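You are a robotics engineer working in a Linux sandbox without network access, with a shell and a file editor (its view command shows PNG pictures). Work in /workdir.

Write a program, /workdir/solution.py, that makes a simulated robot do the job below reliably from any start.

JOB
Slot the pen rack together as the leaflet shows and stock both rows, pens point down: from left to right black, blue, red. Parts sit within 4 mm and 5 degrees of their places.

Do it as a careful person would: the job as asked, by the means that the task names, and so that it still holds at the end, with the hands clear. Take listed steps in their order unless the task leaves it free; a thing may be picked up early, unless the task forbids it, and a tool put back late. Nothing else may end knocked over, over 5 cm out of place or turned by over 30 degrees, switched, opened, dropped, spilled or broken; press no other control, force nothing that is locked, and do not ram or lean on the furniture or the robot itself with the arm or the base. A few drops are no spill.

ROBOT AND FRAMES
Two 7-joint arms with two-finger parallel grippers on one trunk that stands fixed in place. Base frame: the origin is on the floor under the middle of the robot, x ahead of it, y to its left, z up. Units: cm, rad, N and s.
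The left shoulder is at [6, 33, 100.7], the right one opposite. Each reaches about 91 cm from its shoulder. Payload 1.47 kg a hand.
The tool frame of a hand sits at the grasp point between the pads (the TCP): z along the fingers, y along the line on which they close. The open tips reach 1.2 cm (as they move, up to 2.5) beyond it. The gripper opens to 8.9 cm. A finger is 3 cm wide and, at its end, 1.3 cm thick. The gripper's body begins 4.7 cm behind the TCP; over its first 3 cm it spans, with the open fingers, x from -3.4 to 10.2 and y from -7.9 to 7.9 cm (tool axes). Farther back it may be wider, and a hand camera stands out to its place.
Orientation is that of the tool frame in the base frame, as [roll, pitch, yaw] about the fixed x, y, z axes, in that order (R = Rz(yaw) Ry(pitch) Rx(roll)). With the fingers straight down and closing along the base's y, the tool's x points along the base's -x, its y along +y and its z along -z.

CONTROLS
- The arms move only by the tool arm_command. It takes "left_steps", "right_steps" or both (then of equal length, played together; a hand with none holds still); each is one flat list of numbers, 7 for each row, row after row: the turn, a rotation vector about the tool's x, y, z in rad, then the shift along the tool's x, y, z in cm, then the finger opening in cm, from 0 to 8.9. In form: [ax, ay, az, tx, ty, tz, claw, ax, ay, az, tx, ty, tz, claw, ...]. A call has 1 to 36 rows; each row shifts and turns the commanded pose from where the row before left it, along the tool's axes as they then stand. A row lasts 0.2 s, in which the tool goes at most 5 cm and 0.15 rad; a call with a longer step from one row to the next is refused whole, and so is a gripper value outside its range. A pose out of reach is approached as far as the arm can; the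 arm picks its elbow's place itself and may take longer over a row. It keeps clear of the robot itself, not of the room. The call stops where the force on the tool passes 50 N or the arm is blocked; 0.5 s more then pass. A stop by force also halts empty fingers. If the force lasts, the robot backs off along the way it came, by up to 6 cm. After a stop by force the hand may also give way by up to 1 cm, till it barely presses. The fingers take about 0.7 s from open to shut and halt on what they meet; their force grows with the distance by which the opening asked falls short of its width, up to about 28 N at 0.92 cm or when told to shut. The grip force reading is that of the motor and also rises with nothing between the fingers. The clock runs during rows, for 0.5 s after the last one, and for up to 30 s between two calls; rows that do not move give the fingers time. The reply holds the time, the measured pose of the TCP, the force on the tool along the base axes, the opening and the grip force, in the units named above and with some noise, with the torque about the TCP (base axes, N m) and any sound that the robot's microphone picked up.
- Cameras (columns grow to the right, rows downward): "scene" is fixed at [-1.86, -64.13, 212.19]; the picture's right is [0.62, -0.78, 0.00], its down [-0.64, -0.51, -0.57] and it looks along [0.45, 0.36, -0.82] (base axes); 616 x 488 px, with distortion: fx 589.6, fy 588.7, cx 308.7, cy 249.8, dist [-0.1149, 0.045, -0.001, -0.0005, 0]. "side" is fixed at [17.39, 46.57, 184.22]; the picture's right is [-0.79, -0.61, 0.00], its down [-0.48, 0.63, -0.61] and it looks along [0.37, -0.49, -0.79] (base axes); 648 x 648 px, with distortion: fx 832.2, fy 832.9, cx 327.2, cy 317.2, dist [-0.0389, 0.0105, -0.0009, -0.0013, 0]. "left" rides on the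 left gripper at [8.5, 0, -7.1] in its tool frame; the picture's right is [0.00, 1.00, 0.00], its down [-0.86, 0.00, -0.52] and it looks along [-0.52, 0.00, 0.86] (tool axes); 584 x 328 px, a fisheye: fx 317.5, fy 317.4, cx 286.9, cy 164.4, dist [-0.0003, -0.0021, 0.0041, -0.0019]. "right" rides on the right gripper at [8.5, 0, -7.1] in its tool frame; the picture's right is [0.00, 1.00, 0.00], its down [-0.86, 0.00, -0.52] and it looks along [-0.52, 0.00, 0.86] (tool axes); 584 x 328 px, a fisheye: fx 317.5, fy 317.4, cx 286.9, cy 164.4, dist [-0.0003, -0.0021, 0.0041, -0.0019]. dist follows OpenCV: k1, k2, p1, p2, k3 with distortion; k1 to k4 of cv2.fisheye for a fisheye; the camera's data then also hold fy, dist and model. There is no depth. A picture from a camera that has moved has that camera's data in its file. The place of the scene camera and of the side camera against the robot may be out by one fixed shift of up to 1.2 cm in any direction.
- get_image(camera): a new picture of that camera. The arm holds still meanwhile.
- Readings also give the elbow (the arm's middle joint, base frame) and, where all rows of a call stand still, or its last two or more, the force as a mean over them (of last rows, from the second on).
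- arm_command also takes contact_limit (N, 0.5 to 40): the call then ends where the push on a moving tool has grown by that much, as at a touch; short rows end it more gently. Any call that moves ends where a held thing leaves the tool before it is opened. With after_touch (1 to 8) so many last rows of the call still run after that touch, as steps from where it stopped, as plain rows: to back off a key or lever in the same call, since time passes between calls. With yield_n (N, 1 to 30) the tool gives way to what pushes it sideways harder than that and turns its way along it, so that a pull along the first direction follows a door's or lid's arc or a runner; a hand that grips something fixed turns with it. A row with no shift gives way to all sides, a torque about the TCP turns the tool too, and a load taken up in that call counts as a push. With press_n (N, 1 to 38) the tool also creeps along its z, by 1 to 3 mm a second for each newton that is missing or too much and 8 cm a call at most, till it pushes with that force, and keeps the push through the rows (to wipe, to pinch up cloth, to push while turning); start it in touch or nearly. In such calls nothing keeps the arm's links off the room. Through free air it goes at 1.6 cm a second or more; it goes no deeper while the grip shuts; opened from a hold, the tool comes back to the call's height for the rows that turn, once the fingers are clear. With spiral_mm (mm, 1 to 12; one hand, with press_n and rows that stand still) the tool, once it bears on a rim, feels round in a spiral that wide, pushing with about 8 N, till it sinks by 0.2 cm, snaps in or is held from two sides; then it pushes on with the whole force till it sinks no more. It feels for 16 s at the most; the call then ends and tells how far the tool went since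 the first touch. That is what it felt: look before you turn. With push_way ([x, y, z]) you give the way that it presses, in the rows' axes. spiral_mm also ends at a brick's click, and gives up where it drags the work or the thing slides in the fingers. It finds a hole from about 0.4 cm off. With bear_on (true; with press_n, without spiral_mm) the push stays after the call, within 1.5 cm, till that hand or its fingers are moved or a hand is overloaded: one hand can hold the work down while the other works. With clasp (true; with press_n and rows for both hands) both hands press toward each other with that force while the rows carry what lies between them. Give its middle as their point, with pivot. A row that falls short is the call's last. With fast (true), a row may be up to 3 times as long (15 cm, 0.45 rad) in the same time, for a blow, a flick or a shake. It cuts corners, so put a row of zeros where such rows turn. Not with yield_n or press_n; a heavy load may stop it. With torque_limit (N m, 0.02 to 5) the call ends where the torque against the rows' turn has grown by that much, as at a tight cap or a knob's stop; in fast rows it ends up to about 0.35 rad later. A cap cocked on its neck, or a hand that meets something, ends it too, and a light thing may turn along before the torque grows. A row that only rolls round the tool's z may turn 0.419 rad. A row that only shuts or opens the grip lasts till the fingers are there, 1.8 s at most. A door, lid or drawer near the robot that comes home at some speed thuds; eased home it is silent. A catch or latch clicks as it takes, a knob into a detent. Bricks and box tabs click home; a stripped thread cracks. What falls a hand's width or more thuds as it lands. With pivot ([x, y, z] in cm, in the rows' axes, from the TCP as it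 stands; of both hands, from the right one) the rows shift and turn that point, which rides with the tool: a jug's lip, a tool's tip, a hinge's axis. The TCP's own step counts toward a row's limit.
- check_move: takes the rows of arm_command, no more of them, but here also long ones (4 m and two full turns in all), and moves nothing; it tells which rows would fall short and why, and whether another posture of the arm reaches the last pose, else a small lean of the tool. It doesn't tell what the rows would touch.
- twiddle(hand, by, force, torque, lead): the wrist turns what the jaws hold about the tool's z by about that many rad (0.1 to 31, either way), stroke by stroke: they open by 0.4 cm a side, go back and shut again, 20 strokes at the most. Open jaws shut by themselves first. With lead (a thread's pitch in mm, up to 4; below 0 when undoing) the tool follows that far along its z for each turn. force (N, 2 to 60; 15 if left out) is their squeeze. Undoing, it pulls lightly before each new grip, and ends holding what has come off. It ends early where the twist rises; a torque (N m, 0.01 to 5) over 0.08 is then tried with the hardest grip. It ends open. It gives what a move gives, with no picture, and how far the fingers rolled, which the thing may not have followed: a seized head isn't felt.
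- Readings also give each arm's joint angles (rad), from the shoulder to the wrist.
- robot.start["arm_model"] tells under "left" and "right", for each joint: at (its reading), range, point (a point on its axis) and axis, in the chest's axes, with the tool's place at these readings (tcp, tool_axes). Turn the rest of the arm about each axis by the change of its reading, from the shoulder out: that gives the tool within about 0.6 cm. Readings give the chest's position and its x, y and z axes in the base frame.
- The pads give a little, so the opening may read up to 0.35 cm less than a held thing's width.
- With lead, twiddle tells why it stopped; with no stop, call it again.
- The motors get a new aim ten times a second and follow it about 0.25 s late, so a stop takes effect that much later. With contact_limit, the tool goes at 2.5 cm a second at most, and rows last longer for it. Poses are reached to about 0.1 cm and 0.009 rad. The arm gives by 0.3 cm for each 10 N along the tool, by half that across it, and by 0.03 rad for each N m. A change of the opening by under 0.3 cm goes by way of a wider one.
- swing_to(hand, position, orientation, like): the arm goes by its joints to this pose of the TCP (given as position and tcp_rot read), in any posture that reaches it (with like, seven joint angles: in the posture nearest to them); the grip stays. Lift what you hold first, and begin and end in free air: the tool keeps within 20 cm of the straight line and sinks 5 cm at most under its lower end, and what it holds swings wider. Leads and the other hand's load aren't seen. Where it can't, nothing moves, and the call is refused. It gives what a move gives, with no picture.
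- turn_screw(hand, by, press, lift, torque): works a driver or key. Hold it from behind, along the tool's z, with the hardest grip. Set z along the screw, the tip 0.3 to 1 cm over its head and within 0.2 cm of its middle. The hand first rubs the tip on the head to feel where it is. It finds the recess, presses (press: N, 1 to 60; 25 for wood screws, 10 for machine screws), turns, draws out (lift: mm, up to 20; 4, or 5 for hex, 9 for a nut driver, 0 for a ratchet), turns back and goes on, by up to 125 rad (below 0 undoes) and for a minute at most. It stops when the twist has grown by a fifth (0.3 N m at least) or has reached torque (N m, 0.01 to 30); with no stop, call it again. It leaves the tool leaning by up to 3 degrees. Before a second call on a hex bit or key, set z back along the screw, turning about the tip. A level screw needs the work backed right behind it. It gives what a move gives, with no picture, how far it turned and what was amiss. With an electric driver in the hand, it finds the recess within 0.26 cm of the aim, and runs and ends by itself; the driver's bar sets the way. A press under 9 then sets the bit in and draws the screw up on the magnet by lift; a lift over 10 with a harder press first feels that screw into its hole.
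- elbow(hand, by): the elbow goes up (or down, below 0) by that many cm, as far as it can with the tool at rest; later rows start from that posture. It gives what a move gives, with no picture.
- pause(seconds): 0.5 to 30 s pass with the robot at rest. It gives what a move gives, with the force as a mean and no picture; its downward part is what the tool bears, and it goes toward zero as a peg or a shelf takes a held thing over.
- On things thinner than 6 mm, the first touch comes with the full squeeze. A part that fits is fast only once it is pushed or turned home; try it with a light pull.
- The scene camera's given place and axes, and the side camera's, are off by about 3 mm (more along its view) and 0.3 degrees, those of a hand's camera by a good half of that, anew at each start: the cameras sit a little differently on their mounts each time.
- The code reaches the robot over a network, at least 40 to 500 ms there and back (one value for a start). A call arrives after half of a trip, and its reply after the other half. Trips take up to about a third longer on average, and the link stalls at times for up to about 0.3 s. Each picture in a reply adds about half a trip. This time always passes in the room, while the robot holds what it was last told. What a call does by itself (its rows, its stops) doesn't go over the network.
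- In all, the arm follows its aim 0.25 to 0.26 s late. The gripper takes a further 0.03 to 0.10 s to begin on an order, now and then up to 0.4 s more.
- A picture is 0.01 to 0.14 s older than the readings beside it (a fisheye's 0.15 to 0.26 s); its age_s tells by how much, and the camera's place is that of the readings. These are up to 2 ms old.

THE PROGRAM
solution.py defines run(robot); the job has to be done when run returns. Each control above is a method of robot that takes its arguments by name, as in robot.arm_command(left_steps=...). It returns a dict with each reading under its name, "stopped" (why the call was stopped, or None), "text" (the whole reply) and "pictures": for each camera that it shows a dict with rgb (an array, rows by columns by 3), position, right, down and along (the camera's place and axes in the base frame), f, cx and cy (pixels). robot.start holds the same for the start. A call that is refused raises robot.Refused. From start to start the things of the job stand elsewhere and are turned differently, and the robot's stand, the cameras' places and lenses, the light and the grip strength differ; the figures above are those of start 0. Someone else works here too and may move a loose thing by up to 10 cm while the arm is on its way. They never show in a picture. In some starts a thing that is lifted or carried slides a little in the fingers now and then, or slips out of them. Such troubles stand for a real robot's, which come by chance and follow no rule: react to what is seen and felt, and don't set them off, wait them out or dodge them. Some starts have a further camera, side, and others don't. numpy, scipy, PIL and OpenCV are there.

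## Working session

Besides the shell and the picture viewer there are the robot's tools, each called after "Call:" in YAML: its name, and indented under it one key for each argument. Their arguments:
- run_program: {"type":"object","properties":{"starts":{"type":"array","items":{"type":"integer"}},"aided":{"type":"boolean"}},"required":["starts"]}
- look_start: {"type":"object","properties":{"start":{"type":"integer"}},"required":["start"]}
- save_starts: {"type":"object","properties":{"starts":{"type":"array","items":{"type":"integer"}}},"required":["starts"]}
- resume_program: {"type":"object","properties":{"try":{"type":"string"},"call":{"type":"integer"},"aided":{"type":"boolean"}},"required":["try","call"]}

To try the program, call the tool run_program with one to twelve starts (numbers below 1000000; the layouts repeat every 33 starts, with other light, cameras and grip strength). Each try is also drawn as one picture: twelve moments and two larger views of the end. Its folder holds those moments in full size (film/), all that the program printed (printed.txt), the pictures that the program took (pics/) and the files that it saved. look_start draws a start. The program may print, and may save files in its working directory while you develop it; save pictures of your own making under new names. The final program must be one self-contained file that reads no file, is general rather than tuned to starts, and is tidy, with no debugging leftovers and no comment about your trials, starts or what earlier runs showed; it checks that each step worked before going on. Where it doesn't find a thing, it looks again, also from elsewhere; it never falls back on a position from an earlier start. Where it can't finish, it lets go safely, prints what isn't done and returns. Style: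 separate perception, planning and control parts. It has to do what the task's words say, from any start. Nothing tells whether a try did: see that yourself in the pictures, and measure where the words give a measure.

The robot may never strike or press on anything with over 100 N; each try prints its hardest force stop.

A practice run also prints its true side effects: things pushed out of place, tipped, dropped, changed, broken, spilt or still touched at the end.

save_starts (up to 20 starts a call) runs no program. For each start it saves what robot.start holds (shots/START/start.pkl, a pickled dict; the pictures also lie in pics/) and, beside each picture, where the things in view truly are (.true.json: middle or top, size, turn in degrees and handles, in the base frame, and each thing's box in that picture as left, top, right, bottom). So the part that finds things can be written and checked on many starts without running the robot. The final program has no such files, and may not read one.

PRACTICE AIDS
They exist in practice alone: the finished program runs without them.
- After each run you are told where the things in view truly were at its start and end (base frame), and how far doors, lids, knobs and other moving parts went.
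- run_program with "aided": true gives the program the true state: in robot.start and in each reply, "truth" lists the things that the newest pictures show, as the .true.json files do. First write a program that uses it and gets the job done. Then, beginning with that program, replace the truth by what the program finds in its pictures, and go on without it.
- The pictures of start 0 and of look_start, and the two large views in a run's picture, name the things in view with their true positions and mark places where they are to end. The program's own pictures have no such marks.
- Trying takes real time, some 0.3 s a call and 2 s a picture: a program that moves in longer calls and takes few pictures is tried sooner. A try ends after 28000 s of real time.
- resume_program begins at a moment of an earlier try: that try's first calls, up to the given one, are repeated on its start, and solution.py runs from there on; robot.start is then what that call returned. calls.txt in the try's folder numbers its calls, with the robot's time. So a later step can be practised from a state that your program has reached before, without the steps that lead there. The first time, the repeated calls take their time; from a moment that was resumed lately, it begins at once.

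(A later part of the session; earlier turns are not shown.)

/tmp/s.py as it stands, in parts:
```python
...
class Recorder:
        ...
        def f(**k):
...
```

View /workdir/v/b.png

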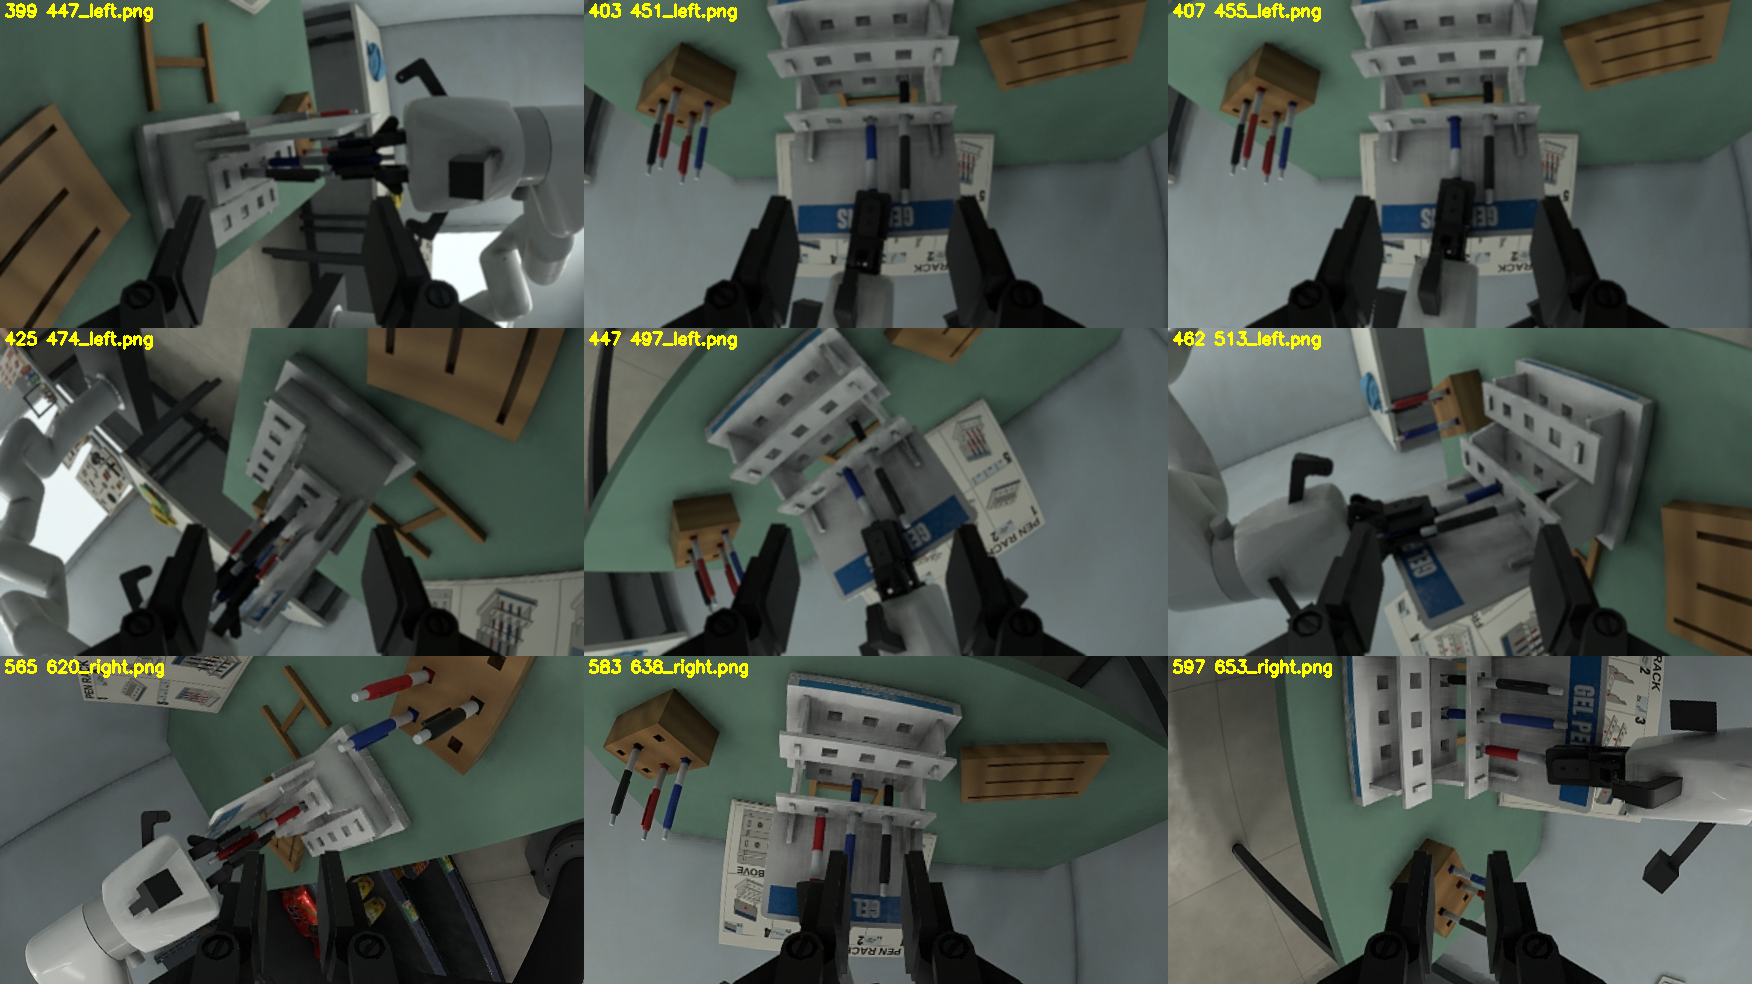

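```bash
cd /workdir; awk 'NR>=748 && NR<=860 {printf "%s:%s:%s ", $1, $2, substr($4,1,3)}' runs/038_start177/calls.txt; echo; python3 - <<'EOF'
import glob,cv2,numpy as np
d='/workdir/runs/038_start177'
calls=[int(l.split()[0]) for l in open(d+'/calls.txt') if 'get_image' in l]
fs=sorted(glob.glob(d+'/pics/*.png'),key=lambda f:int(f.split('/')[-1].split('_')[0]))
by=dict(zip(reversed(calls),reversed(fs)))
ims=[]
for c in [k for k in calls if k>=747][:12]:
    im=cv2.resize(cv2.imread(by[c]),(438,246)); cv2.putText(im,f'{c} {by[c].split("/")[-1]}',(4,16),0,.55,(0,255,255),2); ims.append(im)
cv2.imwrite('/workdir/v/b.png',np.vstack([np.hstack(ims[i:i+4]) for i in range(0,12,4)]))
EOF
```

```text
748:1596.9:get 749:1600.8:che 750:1604.8:arm 751:1606.5:swi 752:1607.3:che 753:1615.5:arm 754:1615.9:get 755:1617.5:arm 756:1618.0:che 757:1620.7:arm 758:1621.2:get 759:1623.0:arm 760:1626.7:arm 761:1628.0:arm 762:1632.0:arm 763:1634.0:che 764:1639.1:arm 765:1640.7:arm 766:1646.5:arm 767:1647.1:che 768:1649.8:arm 769:1651.6:arm 770:1651.9:get 771:1652.5:che 772:1654.8:arm 773:1655.2:get 774:1655.9:che 775:1658.5:arm 776:1660.3:arm 777:1660.7:get 778:1661.4:che 779:1663.8:arm 780:1664.2:get 781:1677.5:che 782:1680.5:arm 783:1681.4:che 784:1684.4:arm 785:1684.8:get 786:1685.9:che 787:1688.6:arm 788:1689.0:get 789:1698.0:che 790:1702.0:arm 791:1702.4:get 792:1703.7:che 793:1705.3:arm 794:1705.7:get 795:1706.3:che 796:1711.3:arm 797:1712.3:che 798:1715.6:arm 799:1716.0:get 800:1717.2:che 801:1719.1:arm 802:1719.4:get 803:1733.4:che 804:1736.9:arm 805:1737.8:che 806:1740.4:arm 807:1740.7:get 808:1741.8:che 809:1743.7:arm 810:1744.1:get 811:1757.7:che 812:1760.7:arm 813:1761.5:che 814:1765.3:arm 815:1765.7:get 816:1766.5:che 817:1768.7:arm 818:1769.0:get 819:1784.4:che 820:1788.8:arm 821:1789.6:che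 822:1794.1:arm 823:1794.5:get 824:1796.4:arm 825:1796.9:che 826:1800.6:arm 827:1801.0:get 828:1803.0:arm 829:1806.7:arm 830:1808.2:arm 831:1812.1:arm 832:1813.7:che 833:1817.9:arm 834:1818.3:get 835:1819.7:che 836:1823.2:arm 837:1823.5:get 838:1826.8:arm 839:1827.2:get 840:1827.8:get 841:1829.8:che 842:1836.0:arm 843:1836.3:get 844:1839.2:arm 845:1840.8:arm 846:1842.3:arm 847:1845.3:arm 848:1848.3:arm 849:1850.5:arm 850:1851.8:arm 851:1854.1:arm 852:1856.2:arm 853:1856.6:get 854:1857.1:get 855:1859.6:che 856:1865.9:arm 857:1866.9:che 858:1869.8:arm 859:1870.2:get 860:1871.5:arm 
```

View /workdir/v/b.png

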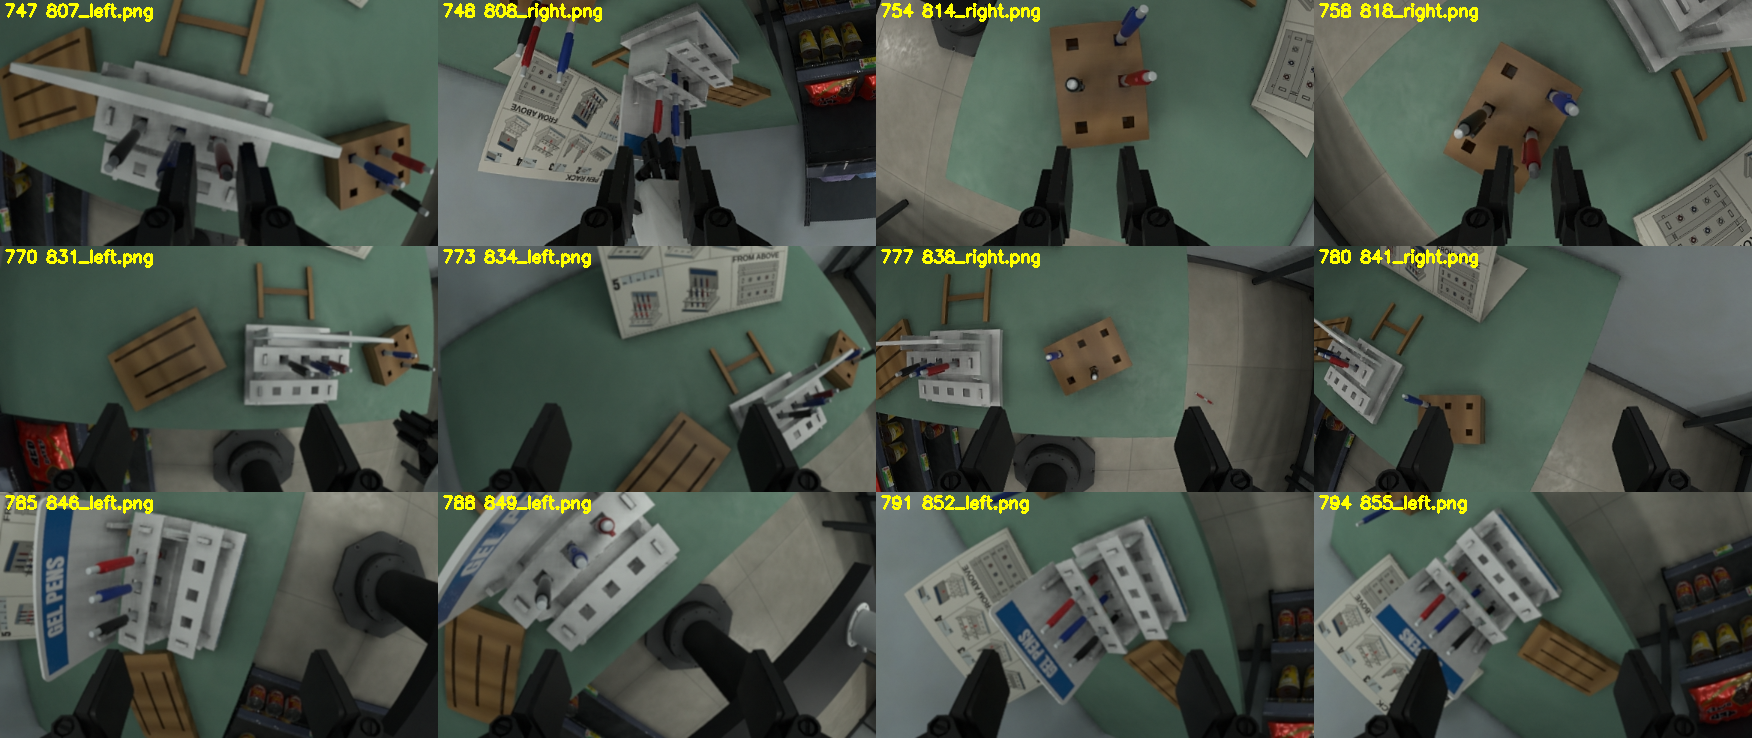

